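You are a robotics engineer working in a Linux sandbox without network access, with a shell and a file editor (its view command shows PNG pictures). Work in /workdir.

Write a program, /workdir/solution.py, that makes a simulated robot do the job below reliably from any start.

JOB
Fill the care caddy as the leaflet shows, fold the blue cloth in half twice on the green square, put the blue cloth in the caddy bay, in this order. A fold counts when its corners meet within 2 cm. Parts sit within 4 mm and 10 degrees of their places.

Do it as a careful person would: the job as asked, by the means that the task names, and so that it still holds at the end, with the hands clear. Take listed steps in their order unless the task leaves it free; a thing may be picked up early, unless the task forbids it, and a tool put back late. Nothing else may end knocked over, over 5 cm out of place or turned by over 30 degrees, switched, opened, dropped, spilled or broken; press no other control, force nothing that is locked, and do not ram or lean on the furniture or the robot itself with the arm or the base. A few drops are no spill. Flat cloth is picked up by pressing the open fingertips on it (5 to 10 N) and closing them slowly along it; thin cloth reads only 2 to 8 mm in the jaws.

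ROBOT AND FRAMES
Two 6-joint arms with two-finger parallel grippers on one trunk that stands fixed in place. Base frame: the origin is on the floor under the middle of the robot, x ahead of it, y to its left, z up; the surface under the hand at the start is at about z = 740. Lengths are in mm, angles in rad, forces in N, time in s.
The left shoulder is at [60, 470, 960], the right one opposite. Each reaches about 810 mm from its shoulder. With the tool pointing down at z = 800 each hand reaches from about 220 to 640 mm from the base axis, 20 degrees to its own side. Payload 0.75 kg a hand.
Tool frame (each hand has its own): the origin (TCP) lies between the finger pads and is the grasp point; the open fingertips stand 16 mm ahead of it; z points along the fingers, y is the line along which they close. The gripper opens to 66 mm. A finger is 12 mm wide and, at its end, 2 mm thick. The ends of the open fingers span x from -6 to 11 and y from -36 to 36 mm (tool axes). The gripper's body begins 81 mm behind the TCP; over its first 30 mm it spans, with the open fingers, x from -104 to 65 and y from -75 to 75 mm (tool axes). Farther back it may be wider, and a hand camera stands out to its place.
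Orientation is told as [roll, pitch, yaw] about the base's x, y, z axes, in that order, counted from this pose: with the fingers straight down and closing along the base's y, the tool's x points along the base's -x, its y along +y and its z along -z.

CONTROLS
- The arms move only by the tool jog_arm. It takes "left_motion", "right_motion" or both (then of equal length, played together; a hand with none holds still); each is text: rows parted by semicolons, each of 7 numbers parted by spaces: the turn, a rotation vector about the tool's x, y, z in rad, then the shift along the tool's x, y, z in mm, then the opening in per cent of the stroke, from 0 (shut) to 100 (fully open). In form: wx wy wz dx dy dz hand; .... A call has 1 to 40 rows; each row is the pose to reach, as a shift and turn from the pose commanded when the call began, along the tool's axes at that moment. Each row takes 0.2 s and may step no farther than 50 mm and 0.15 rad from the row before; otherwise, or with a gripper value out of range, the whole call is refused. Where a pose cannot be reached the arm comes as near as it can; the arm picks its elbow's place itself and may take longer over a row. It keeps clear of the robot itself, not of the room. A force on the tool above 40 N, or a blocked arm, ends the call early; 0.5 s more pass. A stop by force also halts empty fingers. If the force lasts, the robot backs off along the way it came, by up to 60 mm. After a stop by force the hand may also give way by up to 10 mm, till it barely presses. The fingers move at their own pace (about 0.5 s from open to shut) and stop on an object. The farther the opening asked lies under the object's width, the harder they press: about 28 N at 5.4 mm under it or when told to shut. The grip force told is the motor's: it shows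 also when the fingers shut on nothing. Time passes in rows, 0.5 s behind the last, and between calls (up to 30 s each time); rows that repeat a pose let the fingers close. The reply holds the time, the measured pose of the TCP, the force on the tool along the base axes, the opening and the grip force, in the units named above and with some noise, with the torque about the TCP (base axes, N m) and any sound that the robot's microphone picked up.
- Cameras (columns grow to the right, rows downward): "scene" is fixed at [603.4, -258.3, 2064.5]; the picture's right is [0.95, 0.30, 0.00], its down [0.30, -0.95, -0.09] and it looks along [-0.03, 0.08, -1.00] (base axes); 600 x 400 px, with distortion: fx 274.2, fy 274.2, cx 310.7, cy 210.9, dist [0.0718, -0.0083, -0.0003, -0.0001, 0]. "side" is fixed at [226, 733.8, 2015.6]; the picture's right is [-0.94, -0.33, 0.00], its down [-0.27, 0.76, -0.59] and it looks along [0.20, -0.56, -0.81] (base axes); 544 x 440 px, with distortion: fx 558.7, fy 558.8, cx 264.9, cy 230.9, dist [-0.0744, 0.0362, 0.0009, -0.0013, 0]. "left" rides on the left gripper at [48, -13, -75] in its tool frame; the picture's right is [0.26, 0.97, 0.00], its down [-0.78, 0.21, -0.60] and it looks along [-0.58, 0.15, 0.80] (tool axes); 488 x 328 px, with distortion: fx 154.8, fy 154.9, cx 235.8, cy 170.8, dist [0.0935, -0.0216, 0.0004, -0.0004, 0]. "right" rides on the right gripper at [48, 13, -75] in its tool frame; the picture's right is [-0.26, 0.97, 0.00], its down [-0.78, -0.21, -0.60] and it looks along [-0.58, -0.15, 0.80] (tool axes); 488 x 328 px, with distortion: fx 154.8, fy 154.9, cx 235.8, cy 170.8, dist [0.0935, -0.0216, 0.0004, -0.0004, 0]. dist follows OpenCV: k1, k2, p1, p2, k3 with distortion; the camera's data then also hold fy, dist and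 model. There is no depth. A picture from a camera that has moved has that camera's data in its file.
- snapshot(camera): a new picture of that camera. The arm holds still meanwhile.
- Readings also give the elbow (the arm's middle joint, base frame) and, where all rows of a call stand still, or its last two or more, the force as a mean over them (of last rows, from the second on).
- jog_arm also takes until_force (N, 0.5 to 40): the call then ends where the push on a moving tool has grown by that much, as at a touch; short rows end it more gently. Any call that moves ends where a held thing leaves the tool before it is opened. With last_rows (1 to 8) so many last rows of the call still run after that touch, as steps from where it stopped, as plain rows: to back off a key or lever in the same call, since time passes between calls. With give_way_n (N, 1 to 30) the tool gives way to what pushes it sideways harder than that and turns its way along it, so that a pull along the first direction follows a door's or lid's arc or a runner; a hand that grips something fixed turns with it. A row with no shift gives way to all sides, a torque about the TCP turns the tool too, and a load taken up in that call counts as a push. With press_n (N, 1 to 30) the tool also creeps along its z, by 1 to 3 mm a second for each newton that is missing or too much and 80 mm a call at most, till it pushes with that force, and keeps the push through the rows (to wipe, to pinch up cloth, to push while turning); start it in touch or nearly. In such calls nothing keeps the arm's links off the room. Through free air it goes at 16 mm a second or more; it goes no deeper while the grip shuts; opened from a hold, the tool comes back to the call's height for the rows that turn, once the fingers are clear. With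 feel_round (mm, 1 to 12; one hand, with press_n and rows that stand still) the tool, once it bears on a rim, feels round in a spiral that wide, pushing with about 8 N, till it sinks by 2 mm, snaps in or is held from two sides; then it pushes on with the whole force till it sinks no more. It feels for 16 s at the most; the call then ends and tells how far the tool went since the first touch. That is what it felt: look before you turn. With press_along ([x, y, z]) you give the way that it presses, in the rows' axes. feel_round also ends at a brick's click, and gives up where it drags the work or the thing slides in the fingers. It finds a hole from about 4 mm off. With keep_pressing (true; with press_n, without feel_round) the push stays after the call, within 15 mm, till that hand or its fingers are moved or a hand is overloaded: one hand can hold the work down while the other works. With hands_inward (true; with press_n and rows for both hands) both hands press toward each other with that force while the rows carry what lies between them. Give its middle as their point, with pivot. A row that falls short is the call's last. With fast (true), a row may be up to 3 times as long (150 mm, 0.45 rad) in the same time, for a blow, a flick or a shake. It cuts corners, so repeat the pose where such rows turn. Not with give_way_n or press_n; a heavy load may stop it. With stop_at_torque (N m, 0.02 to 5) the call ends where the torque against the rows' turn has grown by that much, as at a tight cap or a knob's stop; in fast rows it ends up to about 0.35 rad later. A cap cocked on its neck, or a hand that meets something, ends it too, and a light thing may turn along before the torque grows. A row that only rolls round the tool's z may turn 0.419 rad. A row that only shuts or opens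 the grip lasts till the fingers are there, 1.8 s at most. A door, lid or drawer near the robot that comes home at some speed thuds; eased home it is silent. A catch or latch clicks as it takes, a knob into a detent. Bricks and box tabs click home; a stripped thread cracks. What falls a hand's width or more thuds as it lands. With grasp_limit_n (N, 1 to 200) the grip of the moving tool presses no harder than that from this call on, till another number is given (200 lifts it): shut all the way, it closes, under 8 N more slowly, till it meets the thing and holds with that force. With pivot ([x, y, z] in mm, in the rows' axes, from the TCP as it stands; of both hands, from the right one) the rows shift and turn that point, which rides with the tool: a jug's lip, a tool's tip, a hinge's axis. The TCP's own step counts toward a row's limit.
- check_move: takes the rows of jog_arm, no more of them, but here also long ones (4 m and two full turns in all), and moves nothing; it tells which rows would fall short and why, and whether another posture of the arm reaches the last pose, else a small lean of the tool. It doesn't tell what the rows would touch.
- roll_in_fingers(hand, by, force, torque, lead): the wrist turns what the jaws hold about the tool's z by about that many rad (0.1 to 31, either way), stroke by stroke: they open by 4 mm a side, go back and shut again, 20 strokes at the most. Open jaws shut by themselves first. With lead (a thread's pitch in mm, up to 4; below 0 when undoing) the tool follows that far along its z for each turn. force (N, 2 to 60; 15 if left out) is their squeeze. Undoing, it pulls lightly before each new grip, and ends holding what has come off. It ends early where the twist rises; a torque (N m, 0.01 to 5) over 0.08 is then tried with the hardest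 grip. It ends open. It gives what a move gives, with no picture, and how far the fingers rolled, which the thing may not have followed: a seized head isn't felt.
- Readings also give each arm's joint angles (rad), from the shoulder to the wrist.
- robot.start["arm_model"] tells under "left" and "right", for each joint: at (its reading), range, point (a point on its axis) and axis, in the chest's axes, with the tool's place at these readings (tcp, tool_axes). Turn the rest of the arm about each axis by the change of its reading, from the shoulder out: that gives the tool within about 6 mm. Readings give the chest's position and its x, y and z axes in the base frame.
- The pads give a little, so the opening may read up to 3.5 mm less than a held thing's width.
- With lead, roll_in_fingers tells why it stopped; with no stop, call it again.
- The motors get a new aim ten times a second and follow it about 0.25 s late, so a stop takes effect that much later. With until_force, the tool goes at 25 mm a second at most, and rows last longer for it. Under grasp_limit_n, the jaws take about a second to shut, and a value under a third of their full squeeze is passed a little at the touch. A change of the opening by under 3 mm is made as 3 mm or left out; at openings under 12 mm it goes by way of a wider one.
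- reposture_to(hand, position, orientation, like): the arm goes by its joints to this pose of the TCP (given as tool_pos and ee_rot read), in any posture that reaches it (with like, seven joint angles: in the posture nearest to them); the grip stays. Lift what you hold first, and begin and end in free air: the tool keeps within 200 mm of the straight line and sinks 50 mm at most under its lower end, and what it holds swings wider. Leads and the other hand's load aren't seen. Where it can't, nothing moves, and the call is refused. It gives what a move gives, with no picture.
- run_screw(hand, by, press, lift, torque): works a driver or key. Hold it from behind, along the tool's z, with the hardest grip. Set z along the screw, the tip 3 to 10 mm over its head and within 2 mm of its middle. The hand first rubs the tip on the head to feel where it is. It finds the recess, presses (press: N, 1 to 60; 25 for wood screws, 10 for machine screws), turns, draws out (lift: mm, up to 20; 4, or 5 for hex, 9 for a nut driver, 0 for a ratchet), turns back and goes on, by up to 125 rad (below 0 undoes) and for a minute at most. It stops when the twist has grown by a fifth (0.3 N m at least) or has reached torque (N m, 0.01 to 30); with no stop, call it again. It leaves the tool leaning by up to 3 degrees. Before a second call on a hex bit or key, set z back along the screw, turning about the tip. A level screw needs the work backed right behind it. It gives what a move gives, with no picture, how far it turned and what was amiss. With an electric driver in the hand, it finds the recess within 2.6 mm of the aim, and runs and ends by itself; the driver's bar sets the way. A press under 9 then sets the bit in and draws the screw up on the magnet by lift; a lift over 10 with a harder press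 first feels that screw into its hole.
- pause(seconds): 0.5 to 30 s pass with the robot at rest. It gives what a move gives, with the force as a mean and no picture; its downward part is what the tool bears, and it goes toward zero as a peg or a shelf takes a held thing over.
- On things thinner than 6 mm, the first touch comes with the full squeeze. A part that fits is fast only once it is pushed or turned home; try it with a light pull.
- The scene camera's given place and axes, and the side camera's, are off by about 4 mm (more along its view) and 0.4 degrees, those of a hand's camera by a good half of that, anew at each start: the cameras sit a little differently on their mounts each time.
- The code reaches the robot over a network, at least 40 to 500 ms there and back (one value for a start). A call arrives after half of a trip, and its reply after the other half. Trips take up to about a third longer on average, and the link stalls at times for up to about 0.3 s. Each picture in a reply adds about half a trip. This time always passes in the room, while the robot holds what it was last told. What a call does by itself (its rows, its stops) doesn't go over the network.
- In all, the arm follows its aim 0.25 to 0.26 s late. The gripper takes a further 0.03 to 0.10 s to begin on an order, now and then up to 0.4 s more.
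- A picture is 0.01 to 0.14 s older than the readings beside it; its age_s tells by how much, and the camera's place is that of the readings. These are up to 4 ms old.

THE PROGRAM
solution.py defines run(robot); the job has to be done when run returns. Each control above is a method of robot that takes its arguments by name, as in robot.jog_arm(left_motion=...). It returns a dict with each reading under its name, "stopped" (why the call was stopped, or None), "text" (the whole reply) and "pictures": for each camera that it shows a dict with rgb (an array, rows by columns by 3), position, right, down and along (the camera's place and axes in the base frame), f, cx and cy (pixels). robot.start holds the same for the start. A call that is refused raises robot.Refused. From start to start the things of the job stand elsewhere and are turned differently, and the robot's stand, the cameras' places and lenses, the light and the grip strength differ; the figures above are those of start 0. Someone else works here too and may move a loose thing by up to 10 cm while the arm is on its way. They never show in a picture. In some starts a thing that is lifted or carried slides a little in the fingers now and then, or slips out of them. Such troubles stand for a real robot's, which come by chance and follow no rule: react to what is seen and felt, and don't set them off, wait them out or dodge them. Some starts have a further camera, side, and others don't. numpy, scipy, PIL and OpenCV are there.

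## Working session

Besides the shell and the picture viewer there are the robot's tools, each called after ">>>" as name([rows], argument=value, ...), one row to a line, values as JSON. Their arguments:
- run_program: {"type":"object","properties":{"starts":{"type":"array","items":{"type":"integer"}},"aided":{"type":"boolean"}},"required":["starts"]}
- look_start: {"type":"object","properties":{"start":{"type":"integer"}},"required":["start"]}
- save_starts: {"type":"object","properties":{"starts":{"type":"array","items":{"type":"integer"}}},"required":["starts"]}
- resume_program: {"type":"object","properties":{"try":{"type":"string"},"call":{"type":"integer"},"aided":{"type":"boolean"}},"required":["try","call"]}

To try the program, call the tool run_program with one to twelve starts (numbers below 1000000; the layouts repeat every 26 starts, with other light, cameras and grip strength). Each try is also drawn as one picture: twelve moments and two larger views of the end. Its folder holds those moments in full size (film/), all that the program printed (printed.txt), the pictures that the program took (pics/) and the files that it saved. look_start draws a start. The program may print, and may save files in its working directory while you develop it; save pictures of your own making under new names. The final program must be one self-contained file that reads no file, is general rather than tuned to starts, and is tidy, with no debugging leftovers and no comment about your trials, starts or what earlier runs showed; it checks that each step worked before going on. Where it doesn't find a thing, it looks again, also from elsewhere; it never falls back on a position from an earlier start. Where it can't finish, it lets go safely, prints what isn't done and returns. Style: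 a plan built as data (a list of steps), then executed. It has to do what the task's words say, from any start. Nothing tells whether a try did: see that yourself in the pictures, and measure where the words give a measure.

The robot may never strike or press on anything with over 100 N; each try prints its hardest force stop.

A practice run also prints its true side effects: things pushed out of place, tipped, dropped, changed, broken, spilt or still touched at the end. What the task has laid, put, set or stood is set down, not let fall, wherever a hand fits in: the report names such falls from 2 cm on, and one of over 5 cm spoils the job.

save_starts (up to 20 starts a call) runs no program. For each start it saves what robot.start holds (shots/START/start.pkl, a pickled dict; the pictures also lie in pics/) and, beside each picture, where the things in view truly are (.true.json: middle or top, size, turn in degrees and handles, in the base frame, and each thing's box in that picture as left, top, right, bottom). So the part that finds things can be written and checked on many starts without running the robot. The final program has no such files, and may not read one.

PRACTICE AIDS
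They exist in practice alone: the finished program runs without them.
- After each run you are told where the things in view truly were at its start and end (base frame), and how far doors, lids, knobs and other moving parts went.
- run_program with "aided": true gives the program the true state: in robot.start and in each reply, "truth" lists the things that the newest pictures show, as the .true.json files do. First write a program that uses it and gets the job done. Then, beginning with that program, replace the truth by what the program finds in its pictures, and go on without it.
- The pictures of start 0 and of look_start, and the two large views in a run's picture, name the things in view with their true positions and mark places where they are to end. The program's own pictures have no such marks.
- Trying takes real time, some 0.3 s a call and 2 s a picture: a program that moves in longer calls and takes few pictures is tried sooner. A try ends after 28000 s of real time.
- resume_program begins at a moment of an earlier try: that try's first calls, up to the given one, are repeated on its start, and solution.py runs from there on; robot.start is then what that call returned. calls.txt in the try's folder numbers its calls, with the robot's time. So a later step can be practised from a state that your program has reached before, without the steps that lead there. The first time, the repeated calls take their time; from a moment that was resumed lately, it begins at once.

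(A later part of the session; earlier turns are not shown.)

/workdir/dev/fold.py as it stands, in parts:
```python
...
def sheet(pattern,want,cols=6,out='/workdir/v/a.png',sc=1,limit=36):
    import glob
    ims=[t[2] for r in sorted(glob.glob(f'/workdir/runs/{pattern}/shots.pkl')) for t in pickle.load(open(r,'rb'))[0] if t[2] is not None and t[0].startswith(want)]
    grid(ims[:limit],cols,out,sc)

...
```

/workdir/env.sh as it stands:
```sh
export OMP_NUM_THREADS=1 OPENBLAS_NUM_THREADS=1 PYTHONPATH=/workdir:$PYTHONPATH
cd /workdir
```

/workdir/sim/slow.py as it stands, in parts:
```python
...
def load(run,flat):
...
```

View /workdir/v/a.png

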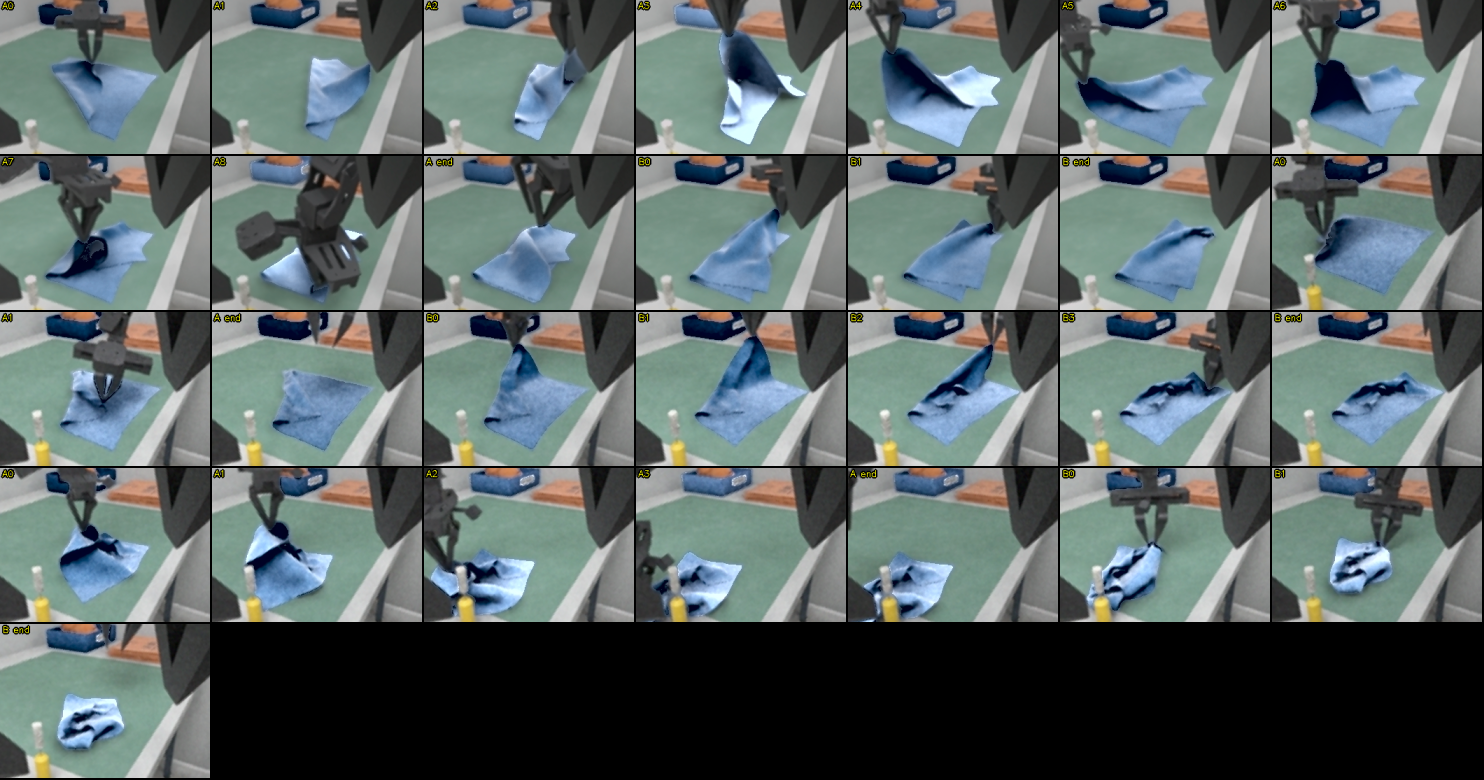

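```bash
cd /workdir; ls; wc -l src/* dev/fold.py; ls exp | tail -n 80 | tr '\n' ' '; cat dev/fold.py
```

```text
__pycache__
build.py
dev
env.sh
exp
lib.py
model16.pkl
model2.pkl
mont.py
old
pics
runs
shots
sim
solution.py
src
start0
summ.py
t.py
t1.log
v
   24 src/00_head.py
   83 src/10_geometry.py
  231 src/20_arm.py
   70 src/25_gripper.py
  195 src/30_picture.py
  256 src/40_calibration.py
  190 src/50_parts.py
  111 src/55_bench.py
  134 src/60_handling.py
  191 src/65_filling.py
  270 dev/fold.py
 1755 total
bag1.py cloth1.py cloth10.py cloth11.py cloth12.py cloth13.py cloth14.py cloth15.py cloth16.py cloth17.py cloth2.py cloth3.py cloth4.py cloth5.py cloth6.py cloth7.py cloth8.py cloth9.py feel.py fill1.py fold1.py fold2.py fold3.py fold4.py fold5.py fold6.py fold7.py fold8.py fold9.py hand1.py hand2.py hand3.py hand4.py hang1.py hang2.py model.py survey1.py from dev.view import *
import pickle,os
TIP=np.array([2,0,16.])
def flat(v): return unit(np.asarray(v,float)*[1,1,0])
def near(a,b): return b+(a-b+180)%360-180
def ri(a): return np.round(a).astype(int).tolist()
def tipped(w,flip):
    """w: x, y, z of the fingertips, bearing of the closing line, lean of the tool's back towards that bearing"""
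    axes=turn(level(w[3]+90)*np.radians(w[4]))@tool_pose((0,0,0),w[3]+90,0,180*flip)[:3,:3]
    return pose(w[:3]-axes@TIP,axes)
def polyline(ws,f):
    ws=np.array(ws); t=np.cumsum([0]+[max(norm(b[:3]-a[:3]),norm(b[3:]-a[3:])*1.5,1) for a,b in zip(ws,ws[1:])]); t/=t[-1]
    return lambda u: tipped(np.array([np.interp(u,t,v) for v in ws.T]),f)
def world(fr,w,ref):
    o,x,y=fr; sg=np.sign(np.cross(x,y)[2]); return np.r_[(o+w[0]*x+w[1]*y)[:2],TABLE+w[2],near(bearing(x)+sg*w[3],ref),w[4]]
def rel(fr,c): o,x,y=fr; return ri(np.array([(c-o)@x,(c-o)@y,c[...,2]-TABLE]).T)
def enh(im):
    l=cv2.cvtColor(im,cv2.COLOR_BGR2LAB).astype(np.float32); b=(im[...,0].astype(int)-im[...,1])>20
    if b.sum()>100: m=np.median(l[...,0][b]); l[...,0]=np.where(b,(l[...,0]-m)*3+140,l[...,0])
    return cv2.cvtColor(l.clip(0,255).astype(np.uint8),cv2.COLOR_LAB2BGR)
class Lab:
    def __init__(s,robot,ck=None):
        s.robot=robot; s.shots=[]; s.data=[]; s.start=int(os.getcwd().split('start')[-1])
        if ck: s.b,s.off,s.order=robot.restore(ck); s.b.robot=s.b.left.robot=s.b.right.robot=robot
        else:
            s.b=Bench(robot); s.b.calibrate(); s.b.use(s.b.right); park(s.b.left); s.order=None
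            s.off=(s.b.square[:3,3]-robot.truth['green square']['top'])*[1,1,0]
        s.R=s.b.right; sq=s.b.square[:3,3]; s.centre=np.array([max(sq[0]-142,450),min(sq[1]+135,-470),TABLE])
    def ck(s,name=''): s.robot.checkpoint((s.b,s.off,s.order),name)
    @property
    def truth(s): return s.robot.truth['blue cloth']
    def known(s): return np.array(s.truth['own_corners'])+s.off
    def now(s,tag=''):
        p=s.R.look(); c=s.known(); s.shots.append((tag,p,None,c,s.truth['top_z'])); s.data.append(('see',c)); return c
    def over(s,tag,at=None):
        R=s.R; at=s.known().mean(0) if at is None else at; R.opening=66; rise(R,830); R.swing(tool_pose([at[0]-25,at[1]-10,1060],0,-5)); c=s.now(tag); p=s.shots[-1][1]
        xr,yr=(at[0]-190,at[0]+190),(at[1]-190,at[1]+190); im=enh(top(p,xr,yr,2))
        for k,q in enumerate(c): cv2.circle(im,top_px(q,xr,yr,2),2,(0,0,255),1)
        s.shots[-1]=(tag,p,label(im,f'{s.start} {tag}'),c,s.truth['top_z']); return c
    def tip(s): return apply(s.R.tool,TIP)
    def flip_for(s,ws):
        R=s.R
        def worst(f):
            way=polyline(ws,f); T=[way(u) for u in np.linspace(0,1,41)]; J=np.array([R.joints_for(t) for t in T])
            return min(min(map(R.slack,T)),30)-abs(J[:,5]).max()-1000*(abs(np.diff(J,axis=0)).max()>1.2)
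        f=max((0,1),key=worst); return f,worst(f)
    def press(s,T,W,force,lean=.4):
        R=s.R; R.opening=W; R.swing(shifted(T,[0,0,35])); R.line(T,90); R.settle(T,TIP,(2.5,lean),3); R.set_opening(W,8,press_n=force)
    def take(s,c,inw,f,inner=34,outer=-10,tilt=2,force=7):
        R=s.R; W=inner-outer; T=tipped(np.r_[(c+(outer+W/2)*inw)[:2],TABLE+8+abs(tilt),bearing(inw),-tilt],f)
        s.press(T,W,force); S=R.command; t=np.arange(1,11)/10; s.info='in %.0f'%((s.tip()-c)@inw+W/2)
        R.jog([R.backward(shifted(S,inw*W/2*min(1,u+.1)*1.15)) for u in t],W*(1-t),press_n=force)
        s.data.append(('take',s.tip(),inw,R.width)); return R.width>.8
    def go(s,ws,f,speed):
        ws=[np.r_[s.tip(),ws[0][3:]],*ws[1:]]; ok=s.R.trace(polyline(ws,f),speed); s.data.append(('go',np.array(ws),speed,s.tip())); return ok
    def let_go(s,opening=30):
        R=s.R; s.data.append(('free',s.tip())); R.set_opening(opening,1); R.line(shifted(R.tool,-60*R.tool[:3,2]),80)
    def carry(s,c0,inw,frame,W,tag,speed=85,last=85,track=True,steps=False,**grip):
        R=s.R; fr=frame(s.known()); ws=[np.r_[c0+grip.get('inner',34)*inw,bearing(inw),-grip.get('tilt',2)]]
        for w in W: ws.append(world(fr,w,ws[-1][3]))
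        f,sl=s.flip_for(ws); ok=s.take(c0,inw,f,**grip); s.w=R.width; s.sl=sl
        if not ok: print(' ',tag,'EMPTY',R.width); s.let_go(40); return None
        if track:
            for k in range(len(ws)-3) if steps else []: s.go(ws[k:k+2],f,speed); print('     ',rel(fr,s.now(tag+' step')[s.order]))
            s.go(ws[-3:-1] if steps else ws[:-1],f,speed); c=s.now(tag+' high'); print('  ',tag,s.info,'w',s.w,R.width,'slack %.0f'%sl,'high',rel(fr,c[s.order]))
            e=world(frame(c),W[-1],ws[-2][3]); s.go([ws[-2],e],f,last); R.settle(tipped(e,f),TIP,(2,3),2)
            c=s.now(tag+' held'); print('    tip',rel(fr,s.tip()),'held',rel(fr,c[s.order]))
        else: s.go(ws,f,speed)
        s.let_go(); c=s.over(tag); print('    end',rel(fr,c[s.order]),'top',s.truth['top_z']-TABLE); return c
    def slide(s,p,q,closing,turn_by):
        R=s.R; ws=[np.r_[p[:2],TABLE+9,closing,0],np.r_[q[:2],TABLE+9,closing+turn_by,0]]; f,_=s.flip_for(ws); s.press(tipped(ws[0],f),60,5,.6)
        R.line(at_height(tipped(ws[1],f),R.tool[2,3]),60,press_n=5); R.lift(800,100)
    def onto_square(s):
        s.robot.snapshot(camera='scene'); c=s.known()
        for k in range(4):
            mid=c.mean(0); yaw=(bearing(c[0]-c[1])+45)%90-45; d=(s.centre-mid)*[1,1,0]
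            if abs(d[0])<12 and abs(d[1])<25 and abs(yaw)<6: break
            if norm(d)<12: d=level(-90)
            lead=max((yaw+90*j for j in range(4)),key=lambda a:level(a)@d)
            s.slide(mid+100*level(lead),s.centre+100*level(lead-yaw),lead+90,-yaw); c=s.over('slid',s.centre)
        s.data.append(('flat',c)); return c
    def name(s):
        c=s.known(); far=np.argsort(-c[:,0]); A,B=sorted(far[:2],key=lambda k:-c[k,1]); D,C=sorted(far[2:],key=lambda k:-c[k,1]); s.order=[A,D,B,C]; return c
    def frame1(s,c):
        A,D,B,C=s.order; y=flat(c[D]-c[C]); return (c[C]+c[D])/2*[1,1,0]+[0,0,TABLE],np.cross(y,UP),y
    def gaps1(s):
        A,D,B,C=s.order; c=s.known(); o,x,y=s.frame1(c); return [ri([d@x,d@y]) for d in(c[A]-c[D],c[B]-c[C])]
    def first(s,W,tag='one',**kw):
        for t in range(2):
            c=s.name(); A,D,B,C=s.order; c=s.carry(c[A],flat(c[C]-c[A]),s.frame1,W,tag,**kw)
            if c is not None: return c
            s.over('again')
    def second(s,W,tag='two',t_edge=0,**kw):
        A,D,B,C=s.order
        for t in range(2):
            c=s.known(); u=flat(c[D]-c[C]); v=np.cross(u,UP); inw=unit(v-u); fr=lambda c:((c[B]+c[C])/2*[1,1,0]+[0,0,TABLE],u,v)
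            if t_edge: inw=-u
            c=s.carry((c[A]+c[D])/2+t_edge*v,inw,fr,W,tag,**{'inner':44,'outer':-16,'tilt':4,**kw})
            if c is not None: return c
            s.over('again')
    def spread(s): c=s.known(); return np.linalg.norm(c[:,None,:2]-c[None,:,:2],axis=2).max()
    def stray(s):
        """the corner that is out of a flat square, and where it belongs"""
        c=s.known(); opts=[]
        for k in range(4):
            a,o,b=c[(k+1)%4],c[(k+2)%4],c[(k+3)%4]; opts.append((abs(norm(a-o)-279)+abs(norm(b-o)-279)+abs(norm(a-b)-394),k,a+b-o))
        return min(opts,key=lambda t:t[0])
    def unfold(s):
        A,D,B,C=s.order; c=s.known(); o,x,y=s.frame1(c)
        s.carry(c[A],unit(x-y),s.frame1,[[65,-9,141,342,2],[188,12,86,319,-12],[244,0,101,384,3],[300,150,30,415,3]],'undo',129,track=False,tilt=0)
        for k in range(3):
            bad,j,home=s.stray(); c=s.known(); d=(home-c[j])*[1,1,0]
            if bad<40 and norm(d)<18 and s.truth['top_z']<TABLE+14: return True
            if bad>70 or norm(d)<18: return False
            n=unit(d); out=flat(home-c[(j+2)%4]); inw=-(out-2*(out@n)*n); fr=(c[j]*[1,1,0]+[0,0,TABLE],n,np.cross(UP,n)); L=norm(d); a=bearing(inw)-bearing(n); e=near(bearing(out)-bearing(n),a)
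            s.carry(c[j],inw,lambda c:fr,[[L*.3,0,30+L*.35,a,0],[L*.7,0,30+L*.35,e,0],[L-10*np.cos(np.radians(e)),-10*np.sin(np.radians(e)),18,e,10]],'fix',110,track=False,tilt=0 if c[j,2]>TABLE+2 else 2)
        return False
    def save(s):
        ims=[t[2] for t in s.shots if t[2] is not None]; ims and grid(ims,6,'shots.png'); pickle.dump((s.shots,s.data),open('shots.pkl','wb'))
def top_view(s,p,q,c,tag,half=70,res=.6):
    xr,yr=(q[0]-half,q[0]+half),(q[1]-half,q[1]+half); im=enh(top(p,xr,yr,res,TABLE+2))
    for v in c: cv2.circle(im,top_px(p.on_plane(p.pixels(v),TABLE+2)[0],xr,yr,res),2,(0,0,255),1)
    s.shots[-1]=(tag,p,label(im,f'{s.start} {tag}'),c,s.truth['top_z'])
def close(s,q,inw,tag,h=42):
    R=s.R; T=tool_pose(np.r_[(q-inw*(48*h/91+12))[:2],TABLE+h+16],bearing(inw)+12); R.opening=66
    if norm((R.tool[:3,3]-T[:3,3])[:2])>40: rise(R,820); R.swing(at_height(T,820))
    R.swing(T); c=s.now(tag); top_view(s,s.shots[-1][1],q+30*inw,c,tag); return c
def whole(s,tag,at=None,depth=140):
    R=s.R; at=s.known().mean(0) if at is None else at; R.opening=66; rise(R,830); R.swing(tool_pose([at[0]-depth/2+5,at[1]-8,935+depth/4],0,-22,10)); c=s.now(tag)
    top_view(s,s.shots[-1][1],at+[30,0,0],c,tag,175,1.5); return c
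def pinch(s,c,inw,f,inner=34,outer=-10,thick=1.5,force=7):
    R=s.R; W=inner-outer; pin=np.r_[(c+inner*inw)[:2],TABLE+8+thick]
    def at(w,pin):
        tilt=min(np.degrees(np.arctan2(thick,w)),22); return tipped(np.r_[pin-(inw*np.cos(np.radians(tilt))+UP*np.sin(np.radians(tilt)))*w/2,bearing(inw),-tilt],f)
    T=at(W,pin); s.press(T,W,force); S=R.command; t=np.arange(1,11)/10; s.info='in %.0f'%((s.tip()-c)@inw+W/2)
    B=R.true_pose(R.aim()); rows=[]
    for u in t:
        G=at(W*(1-min(1,u+.1)),pin+inw*W/2*.15*u); rows.append(R.joints_for(pose(B[:3,3]+G[:3,3]-T[:3,3],G[:3,:3]@T[:3,:3].T@B[:3,:3])))
    R.jog(rows,W*(1-t),press_n=force); s.data.append(('take',s.tip(),inw,R.width)); s.w=R.width; s.lean=-min(np.degrees(np.arctan2(thick,.01)),22); return R.width>.8
def relay(s,k,j,frame,W,tag,end=(15,-16,17),thick=0,speed=110,inner=34,outer=-10):
    '''lay corner k on corner j; frame(c): origin in the bottom corner, x and y along its edges'''
    R=s.R; c=s.known(); c0=c[k].mean(0); fr=frame(c); o,x,y=fr; inw=unit(x+y); b=bearing(inw)
    ws=[np.r_[c0+inner*inw,b,0]]+[np.r_[(o+w[0]*x+w[1]*y)[:2],TABLE+w[2],b,0] for w in W]
    last=lambda o:np.r_[(o+end[0]*x+end[1]*y)[:2],TABLE+end[2],b,-15]
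    f,sl=s.flip_for(ws+[last(o)]); before=rel(fr,c0)
    if not pinch(s,c0,inw,f,inner,outer,thick): print(tag,before,'EMPTY'); s.let_go(40); close(s,o,inw,tag); return
    ws[0][4]=s.lean; s.go(ws,f,speed); c=s.now(tag+' high'); moved=rel(fr,c[j].mean(0)); high=rel(fr,c[k].mean(0)-s.tip()+o)
    e=last(frame(c)[0]); s.go([ws[-1],e],f,85); c=s.now(tag+' low'); fr2=frame(c); R.settle(tipped(last(fr2[0]),f),TIP,(2,3),3)
    tip=s.tip(); s.let_go(); c=close(s,fr2[0],inw,tag); fr3=frame(c)
    print(tag,before,s.info,'w',s.w,'bottom',moved,rel(fr,fr2[0])[:2],rel(fr,fr3[0])[:2],'held',high,'tip',rel(fr3,tip),'->',rel(fr3,c[k].mean(0)))
def run_lab(f,ck=None):
    def run(robot):
        lab=Lab(robot,ck(int(os.getcwd().split('start')[-1])) if callable(ck) else ck)
        try: f(lab)
        finally: lab.save()
    return run
def variant(first): return int(os.path.basename(os.getcwd())[:3])-first
def sheet(pattern,want,cols=6,out='/workdir/v/a.png',sc=1,limit=36):
    import glob
    ims=[t[2] for r in sorted(glob.glob(f'/workdir/runs/{pattern}/shots.pkl')) for t in pickle.load(open(r,'rb'))[0] if t[2] is not None and t[0].startswith(want)]
    grid(ims[:limit],cols,out,sc)

def strip(run,want,cols=4,out='/workdir/v/a.png',sc=1):
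    ims=[]
    for r in run:
        for t in pickle.load(open(f'/workdir/runs/{r}/shots.pkl','rb'))[0]:
            if t[0].startswith(want): ims.append(cv2.resize(t[2],(246,246)) if t[2] is not None else label(cv2.resize(enh(bgr(t[1]))[:250,60:430],(364,246),interpolation=cv2.INTER_AREA)[:,40:330],t[0]))
    grid(ims,cols,out,sc)
def transfer(s,inner=46,outer=-16,tilt=7,steps=True,touch=88,hang=172,end=(-62,22),speed=70):
    R=s.R; b=s.b; c=s.known(); t=s.truth; mid=np.array(t['centre'])+s.off; tip=c.mean(0); inw=flat(mid-tip)
    bay=apply(b.caddy,[*BAY_CENTRE[:2],FLOOR-DECK]); d=flat(apply(b.caddy,[1,1,0])-b.caddy[:3,3]); a=near(bearing(d),bearing(inw))
    def way(p,least=0):
        for lean in range(least,95,3):
            w=np.r_[p,a,-lean]
            if R.slack(tipped(w,0))>4 or R.slack(tipped(w,1))>4: return w
        return w
    ws=[np.r_[tip+inner*inw,bearing(inw),-tilt],np.r_[tip+inw*100+UP*130,bearing(inw),-10],np.r_[tip+inw*150+UP*215,a,-20],way(bay+d*touch+UP*(hang+45),25),way(bay+d*touch+UP*hang,25)]
    for u in(.33,.66,1): ws.append(way(bay+d*(touch+(end[0]-touch)*u)+UP*(hang+(end[1]-hang)*u),20))
    f,sl=s.flip_for(ws); ok=s.take(tip,inw,f,inner,outer,tilt); print('  take',s.info,R.width,'slack %.0f'%sl,[round(w[4]) for w in ws]); fr=(bay,d,np.cross(UP,d))
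    if not ok: return s.let_go()
    s.go(ws[:2],f,90); c=s.now('bay lifted'); print('    ',R.width,ri(c-s.tip()))
    s.go(ws[1:5],f,120)
    for k in range(4,7):
        if steps or k==6: c=s.now('bay step'); print('    ',R.width,'tip',rel(fr,s.tip()),rel(fr,c))
        s.go(ws[k:k+2],f,speed)
    c=s.now('bay held'); print('    ',R.width,'tip',rel(fr,s.tip()),rel(fr,c)); s.let_go(); rise(R)
    p=b.view(R,bay,height=TRAVEL+60)[0]; c=s.known(); xr,yr=(bay[0]-140,bay[0]+140),(bay[1]-140,bay[1]+140); im=top(p,xr,yr,1.1,FLOOR+10)
    for q in c: cv2.circle(im,top_px(q,xr,yr,1.1),2,(0,0,255),1)
    s.shots.append(('bay',p,label(im,f'{s.start} bay'),c,s.truth['top_z'])); s.data.append(('see',c))
    print('bay spread %.0f'%s.spread(),ri(c-bay),'outline',ri(np.array(s.truth['corners'])[:,:2]+s.off[:2]-bay[:2]),s.truth['top_z']-FLOOR,s.truth['lies_open'])
def glide(s,ws,f,speed):
    """like go, but learns where the robot's aim has got to"""
    R=s.R; ws=[np.r_[s.tip(),ws[0][3:]],*ws[1:]]; way=polyline(ws,f); ok=R.free_move(lambda u:R.joints_for(way(u)),speed); s.data.append(('go',np.array(ws),speed,s.tip())); return ok
def frames(s):
    A,D,B,C=s.order
    def frame(j,sg):
        def f(c): o,x,y=s.frame1(c); return c[j]*[1,1,0]+[0,0,TABLE],x,sg*y
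        return f
    return {'A':(A,D,frame(D,-1)),'B':(B,C,frame(C,1))}
def unpinch(s,inw,W=44):
    R=s.R; S=R.command; t=np.arange(1,4)/3; s.data.append(('free',s.tip())); R.jog([R.backward(shifted(S,-inw*W/2*u)) for u in t],W*t); R.lift(800,100)
def pull(s,n,W,tilt=.7,end=(24,24,11),inw=None,speed=118):
    R=s.R; k,j,frame=frames(s)[n]; c=s.known(); fr=frame(c); o,x,y=fr; dia=unit(x+y); inw=dia if inw is None else inw; b=bearing(inw); e=near(bearing(dia),b); before=rel(fr,c[k])
    at=lambda o,w:np.r_[(o+w[0]*x+w[1]*y)[:2],TABLE+w[2],e,-tilt]
    ws=[np.r_[(c[k]+34*inw)[:2],TABLE+3,b,-tilt]]+[at(o,w) for w in W]; f,sl=s.flip_for(ws+[at(o,end)])
    if not s.take(c[k],inw,f,tilt=tilt): print(n,before,'EMPTY',rel(fr,s.now()[k])); s.let_go(40); close(s,o,dia,'c'+n); return
    w=R.width; glide(s,ws,f,speed); c=s.now(n+' high'); high=rel(fr,c[k]-s.tip()+o); moved=rel(fr,c[j]); t1=rel(fr,s.tip())
    G=at(c[j],end); glide(s,[ws[-1],G],f,85); R.settle(tipped(G,f),TIP,(1.5,3),2); c=s.now(n+' low'); fr2=frame(c); tip=s.tip()
    unpinch(s,dia); c=close(s,fr2[0],dia,'c'+n); fr3=frame(c)
    print(n,before,'w',w,'held',high,'at',t1,'bottom',moved,rel(fr,fr2[0])[:2],'tip',rel(fr3,tip),'->',rel(fr3,c[k]),s.gaps1(),s.truth['top_z']-TABLE)
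def ck_named(run,name):
    import re
    def f(st):
        n=[int(m) for m in re.findall(rf'== checkpoint (\d+) {name}\b',open(f'/workdir/runs/{run:03d}_start{st}/full.txt').read())][-1]; return f'/workdir/runs/{run:03d}_start{st}/ck_{n:04d}.pkl'
    return f
def scoop(s,c,inw,f,inner,outer,thick,force=7,most=22):
    """the inner finger pins the stack, the outer one stays on the table"""
    R=s.R; W=inner-outer; pin=np.r_[(c+inner*inw)[:2],TABLE+8+thick]
    def at(w,pin):
        tilt=min(np.degrees(np.arctan2(thick,max(w,16))),most); return tipped(np.r_[pin-(inw*np.cos(np.radians(tilt))+UP*np.sin(np.radians(tilt)))*w/2,bearing(inw),-tilt],f),tilt
    T,_=at(W,pin); s.press(T,W,force); t=np.arange(1,13)/12; s.info='in %.0f'%((s.tip()-c)@inw+W/2)
    B=R.true_pose(R.aim()); rows=[]
    for u in t:
        G,tilt=at(W*(1-min(1,u+.09)),pin+inw*W/2*.15*u); rows.append(R.joints_for(pose(B[:3,3]+G[:3,3]-T[:3,3],G[:3,:3]@T[:3,:3].T@B[:3,:3])))
    R.jog(rows,W*(1-t),press_n=force); s.data.append(('take',s.tip(),inw,R.width)); s.w=R.width; s.lean=-tilt; return R.width>.8
def stack(s,fr=None):
    c=s.known(); return 'spread %.0f/%.0f'%(s.spread(),np.linalg.norm(c[:,None]-c[None],axis=2).max())+' z %s top %.0f open %s'%(ri(c[s.order,2]-TABLE),s.truth['top_z']-TABLE,s.truth['lies_open'])
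def watch(s,target):
    L=s.b.left; best=None
    for x,y,z,tilt,spin,sw in itertools.product((260,320),(-90,-50,0),(980,1030),(10,25,40),range(-180,180,20),(-20,0)):
        T=tool_pose((x,y,z),L.heading_to(target)+sw,tilt,spin); cam=T@L.mount; v=apply(inverse(cam),target); v/=norm(v)
        cost=norm(target-cam[:3,3])+600*abs(v[0])+600*abs(v[1]+.15)+1000*(v[2]<0)
        if (best is None or cost<best[0]) and L.slack(T)>5: best=cost,T
    L.swing(best[1])
def seen_from(p,target,half=230,size=(300,220)):
    z=unit(target-p.eye); x=unit(np.cross(z,UP)); y=np.cross(z,x); u,v=np.meshgrid(np.arange(size[0])-size[0]/2,np.arange(size[1])-size[1]/2)
    uv=p.pixels(target+(u[...,None]*x+v[...,None]*y)*2*half/size[0]); return enh((p.sample(p.rgb,uv)[...,::-1].clip(0,9)**.8*200).clip(0,255).astype(np.uint8))
def both(s,tag,left=True,scene=True):
    at=s.centre-[40,0,0]
    if scene:
        p=Picture(s.robot.snapshot(camera='scene')['pictures']['scene']); c=s.known(); im=enh(top(p,(at[0]-190,at[0]+210),(at[1]-210,at[1]+210),1.9))
        s.shots.append(('S'+tag,p,label(im,tag),c,s.truth['top_z'])); s.data.append(('see',c))
    if left:
        p=s.b.left.look(); c=s.known(); s.shots.append(('L'+tag,p,label(seen_from(p,at+[0,20,40]),tag),c,s.truth['top_z'])); s.data.append(('see',c))
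    return c
M1=np.c_[[[137,-31,50],[-30,-28,84],[-8,38,122],[-4,120,24],[133,21,169],[43,108,67],[13,124,17]],[205,195,170,140,150,140,130],[0]*6+[15]].astype(float)
def stroke(s,W,f,speed=151):
    fr=s.frame1(s.known()); ws=[s.at]
    for w in W: ws.append(world(fr,w,ws[-1][3]))
    ok=glide(s,ws,f,speed); s.at=ws[-1]; return ok
def state1(s):
    A,D,B,C=s.order; c=s.known(); fr=s.frame1(c); out=np.array(rel(fr,np.array(s.truth['corners'])+s.off)); E=out[np.argmax(out[:,0]+out[:,1])]; F=out[np.argmax(out[:,0]-out[:,1])]
    return 'tip %s A %s B %s E %s F %s bottom %s %.0f w%.0f'%(rel(fr,s.tip()),rel(fr,c[A]),rel(fr,c[B]),E.tolist(),F.tolist(),ri(fr[0]-s.o0)[:2],bearing(fr[1]),norm(c[D]-c[C]))
def take_A(s,W):
    c=s.name(); A,D,B,C=s.order; inw=flat(c[C]-c[A]); fr=s.frame1(c); s.o0=fr[0]; ws=[np.r_[c[A]+34*inw,bearing(inw),-2]]
    for w in W: ws.append(world(fr,w,ws[-1][3]))
    f,sl=s.flip_for(ws); ok=s.take(c[A],inw,f); s.at=ws[0]; return f
def take_edge(s,W,t=0,inner=30,outer=-12):
    c=s.name(); A,D,B,C=s.order; fr=s.frame1(c); o,x,y=fr; inw=-x; s.o0=o; p=(c[A]+c[B])/2+t*y; ws=[np.r_[p+inner*inw,bearing(inw),-2]]
    for w in W: ws.append(world(fr,w,ws[-1][3]))
    f,sl=s.flip_for(ws); ok=s.take(p,inw,f,inner,outer); s.at=ws[0]; print('slack %.0f'%sl,s.R.width); return f
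def grasp(s,n,inw,W,tilt=2,look=True,speed=130,inner=34):
    """take corner n with the closing line at bearing inw (in the bottom's frame), go through W, let go"""
    k=s.order['ADBC'.index(n)]; c=s.known(); fr=s.frame1(c); d=level(bearing(fr[1])+inw); ws=[np.r_[c[k]+inner*d,bearing(d),-tilt]]; ws[0][2]=TABLE+3
    for w in W: ws.append(world(fr,w,ws[-1][3]))
    f,sl=s.flip_for(ws); ok=s.take(c[k],d,f,inner,inner-44,tilt); s.at=ws[0]; print(' ',n,'slack %.0f'%sl,'w',s.R.width)
    if look:
        for j,w in enumerate(W): stroke(s,[w],f,speed); both(s,n+str(j),scene=False); print('  ',j,state1(s))
    else: stroke(s,W,f,speed)
    s.let_go(); rise(s.R,900); both(s,n+' end',scene=False); print(n,state1(s),s.truth['top_z']-TABLE)
```

```bash
cd /workdir; . ./env.sh; cat exp/hand4.py; cat exp/fold9.py; cat > t.py <<'E'
from lib import *
from dev.fold import *
import glob
ims=[]
for r in sorted(glob.glob('runs/054_*/shots.pkl')):
    sh=pickle.load(open(r,'rb'))[0]; print(r,[t[0] for t in sh])
sheet('054_*','one',5)
E
python t.py; grep -h -A3 "end \[" runs/054_start*/full.txt | head -n 40
```

```text
from dev.fold import *
def main(s):
    watch(s,s.centre); c=s.name(); A,D,B,C=s.order; s.o0=s.frame1(c)[0]
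    def to_inside(n):
        c=s.known(); fr=s.frame1(c); k,j=(A,B) if n=='A' else (B,A); e=bearing((c[j]-c[k])@np.array(fr[1:]).T); return e+(45 if n=='A' else -45)
    if s.start==5:
        grasp(s,'A',225,[[137,-31,50,205,0],[-25,-28,84,195,0],[-8,38,122,170,0],[70,90,160,150,0],[150,115,130,140,0],[190,120,70,140,0],[120,118,118,140,0],[60,118,90,140,0],[16,122,17,135,15]])
        grasp(s,'B',to_inside('B'),[[30,-110,55,50,0],[17,-123,15,45,-10]],.7)
    else:
        grasp(s,'A',225,[[170,85,50,215,0],[75,35,20,200,10]])
        grasp(s,'B',150,[[200,-110,90,160,0],[130,-110,125,180,0],[70,-105,110,200,0],[32,-70,17,225,15]])
        grasp(s,'A',to_inside('A'),[[80,70,80,-30,0],[75,110,110,-40,0],[40,118,65,-45,0],[17,123,15,-45,-10]],.7)
        grasp(s,'B',to_inside('B'),[[30,-110,45,50,0],[17,-123,15,45,-10]],.7)
run=run_lab(main,ck_named(54,'flat'))
from dev.fold import *
W=[[87,46,58],[51,61,68],[36,37,58]]
def main(s):
    F=frames(s)
    for t in range(3):
        c=s.known(); e={n:np.array(rel(f(c),c[k])[:2]) for n,(k,j,f) in F.items()}; n=max(e,key=lambda n:norm(e[n]))
        if not 5<norm(e[n])<90: break
        pull(s,n,W,2 if e[n][0]<-18 else .7)
    s.over('end')
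run=run_lab(main,ck_named(54,'one'))
runs/054_start18/shots.pkl ['slid', 'one high', 'one held', 'one', 'cA high', 'cA low', 'cA', 'cA high', 'cA low', 'cA', 'cA high', 'cA low', 'cA', 'end']
runs/054_start27/shots.pkl ['slid', 'slid', 'one high', 'one held', 'one', 'cA high', 'cA low', 'cA', 'cA high', 'cA low', 'cA', 'cA high', 'cA low', 'cA', 'end']
runs/054_start31/shots.pkl ['slid', 'one high', 'one held', 'one', 'cA high', 'cA low', 'cA', 'cA high', 'cA low', 'cA', 'cA high', 'cA low', 'cA', 'end']
runs/054_start34/shots.pkl ['slid', 'one high', 'one held', 'one', 'cA high', 'cA low', 'cA', 'cA high', 'cA low', 'cA', 'cA high', 'cA low', 'cA', 'end']
runs/054_start44/shots.pkl ['slid', 'one high', 'one held', 'one', 'cB high', 'cB low', 'cB', 'cA high', 'cA low', 'cA', 'cA high', 'cA low', 'cA', 'end']
runs/054_start5/shots.pkl ['slid', 'slid', 'one high', 'one held', 'one', 'cB high', 'cB low', 'cB', 'cA high', 'cA low', 'cA', 'cA high', 'cA low', 'cA', 'end']
runs/054_start50/shots.pkl ['slid', 'one high', 'one held', 'one', 'cB high', 'cB low', 'cB', 'cB high', 'cB low', 'cB', 'cB high', 'cB low', 'cB', 'end']
runs/054_start7/shots.pkl ['slid', 'slid', 'one high', 'one held', 'one', 'cB high', 'cB low', 'cB', 'cA high', 'cA low', 'cA', 'cA high', 'cA low', 'cA', 'end']
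runs/054_start83/shots.pkl ['slid', 'one high', 'one held', 'one', 'cA high', 'cA low', 'cA', 'cA high', 'cA low', 'cA', 'cA high', 'cA low', 'cA', 'end']
runs/054_start85/shots.pkl ['slid', 'slid', 'one high', 'one held', 'one', 'cB high', 'cB low', 'cB', 'cB high', 'cB low', 'cB', 'cA high', 'cA low', 'cA', 'end']
    end [[23, 154, 3], [8, 163, 1], [-15, -121, 2], [-6, -119, 1]] top 36.0
one in 31 2.0 [[15, -9], [-9, -2]] 36.0
== checkpoint 63 one
cA [15, 9, 3] tilt 0.7 w 2.2 grip [25, 24] held [-2, 4, 2] bottom [3, 9, 1] [3, 8] [3, 8] tip [25, 25, 21] -> [15, 9, 3] [[15, -9], [-9, -3]] 32.0
--
    end [[11, 156, 3], [7, 167, 1], [-7, -120, 3], [-6, -113, 1]] top 22.0
one in 33 2.5 [[5, -11], [0, -7]] 22.0
== checkpoint 71 one
cA [5, 11, 3] tilt 0.7 w 2.5 grip [27, 22] held [-2, 1, 1] bottom [5, 4, 1] [7, 0] [3, -6] tip [30, 31, 21] -> [6, 14, 3] [[6, -14], [-1, -7]] 21.0
--
    end [[-13, 140, 3], [-27, 143, 1], [-14, -137, 3], [-15, -138, 1]] top 18.0
one in 35 1.9 [[14, -3], [1, 1]] 18.0
== checkpoint 62 one
cA [14, 3, 3] tilt 0.7 w 1.9 grip [26, 24] held [-1, 3, 9] bottom [4, 5, 1] [2, 4] [3, 4] tip [26, 24, 21] -> [12, 9, 3] [[12, -9], [1, 1]] 18.0
--
    end [[-2, 151, 3], [-20, 155, 1], [6, -122, 3], [0, -126, 1]] top 17.0
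one in 33 1.9 [[18, -5], [6, 3]] 17.0
== checkpoint 64 one
cA [18, 5, 3] tilt 0.7 w 2.2 grip [25, 22] held [-1, 0, 2] bottom [4, 4, 1] [-2, 2] [-2, 2] tip [31, 24, 20] -> [18, 8, 3] [[18, -8], [7, 2]] 16.0
--
    end [[22, 159, 2], [0, 161, 1], [-33, -112, 1], [-12, -121, 1]] top 37.0
one in 35 1.8 [[22, -1], [-21, 8]] 37.0
== checkpoint 63 one
cB [-21, 8, 1] tilt 2 w 2.4 grip [25, 25] held [0, -2, -1] bottom [4, -3, 1] [4, -3] [4, -3] tip [27, 24, 21] -> [3, -3, 1] [[13, -12], [3, -3]] 37.0
--
    end [[17, 159, 3], [12, 161, 1], [-38, -114, 1], [-4, -121, 1]] top 33.0
one in 34 1.9 [[5, -2], [-34, 5]] 33.0
== checkpoint 73 one
cB [-34, 5, 1] tilt 2 w 2.1 grip [24, 24] held [3, -2, -1] bottom [9, -8, 1] [11, -9] [11, -9] tip [25, 24, 22] -> [-2, -9, 1] [[-6, -19], [-2, -9]] 32.0
--
    end [[27, 161, 3], [8, 169, 1], [-28, -108, 1], [-6, -112, 1]] top 41.0
one in 33 1.9 [[19, -7], [-22, 3]] 41.0
== checkpoint 60 one
cB [-22, 3, 1] tilt 2 w 1.9 grip [27, 25] held [-1, 3, 23] bottom [-2, 0, 1] [-2, 0] [-2, 0] tip [24, 25, 21] -> [-1, -2, 21] [[14, -14], [-1, -2]] 41.0
--
    end [[7, 147, 3], [10, 148, 1], [-22, -130, 1], [1, -132, 1]] top 18.0
one in 34 2.2 [[-3, -1], [-23, 2]] 18.0
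== checkpoint 71 one
cB [-23, 2, 1] tilt 2 w 2.1 grip [26, 24] held [-4, 3, 13] bottom [3, -6, 1] [3, -7] [3, -7] tip [28, 24, 20] -> [-2, -5, 10] [[-13, -13], [-2, -5]] 19.0
--
```

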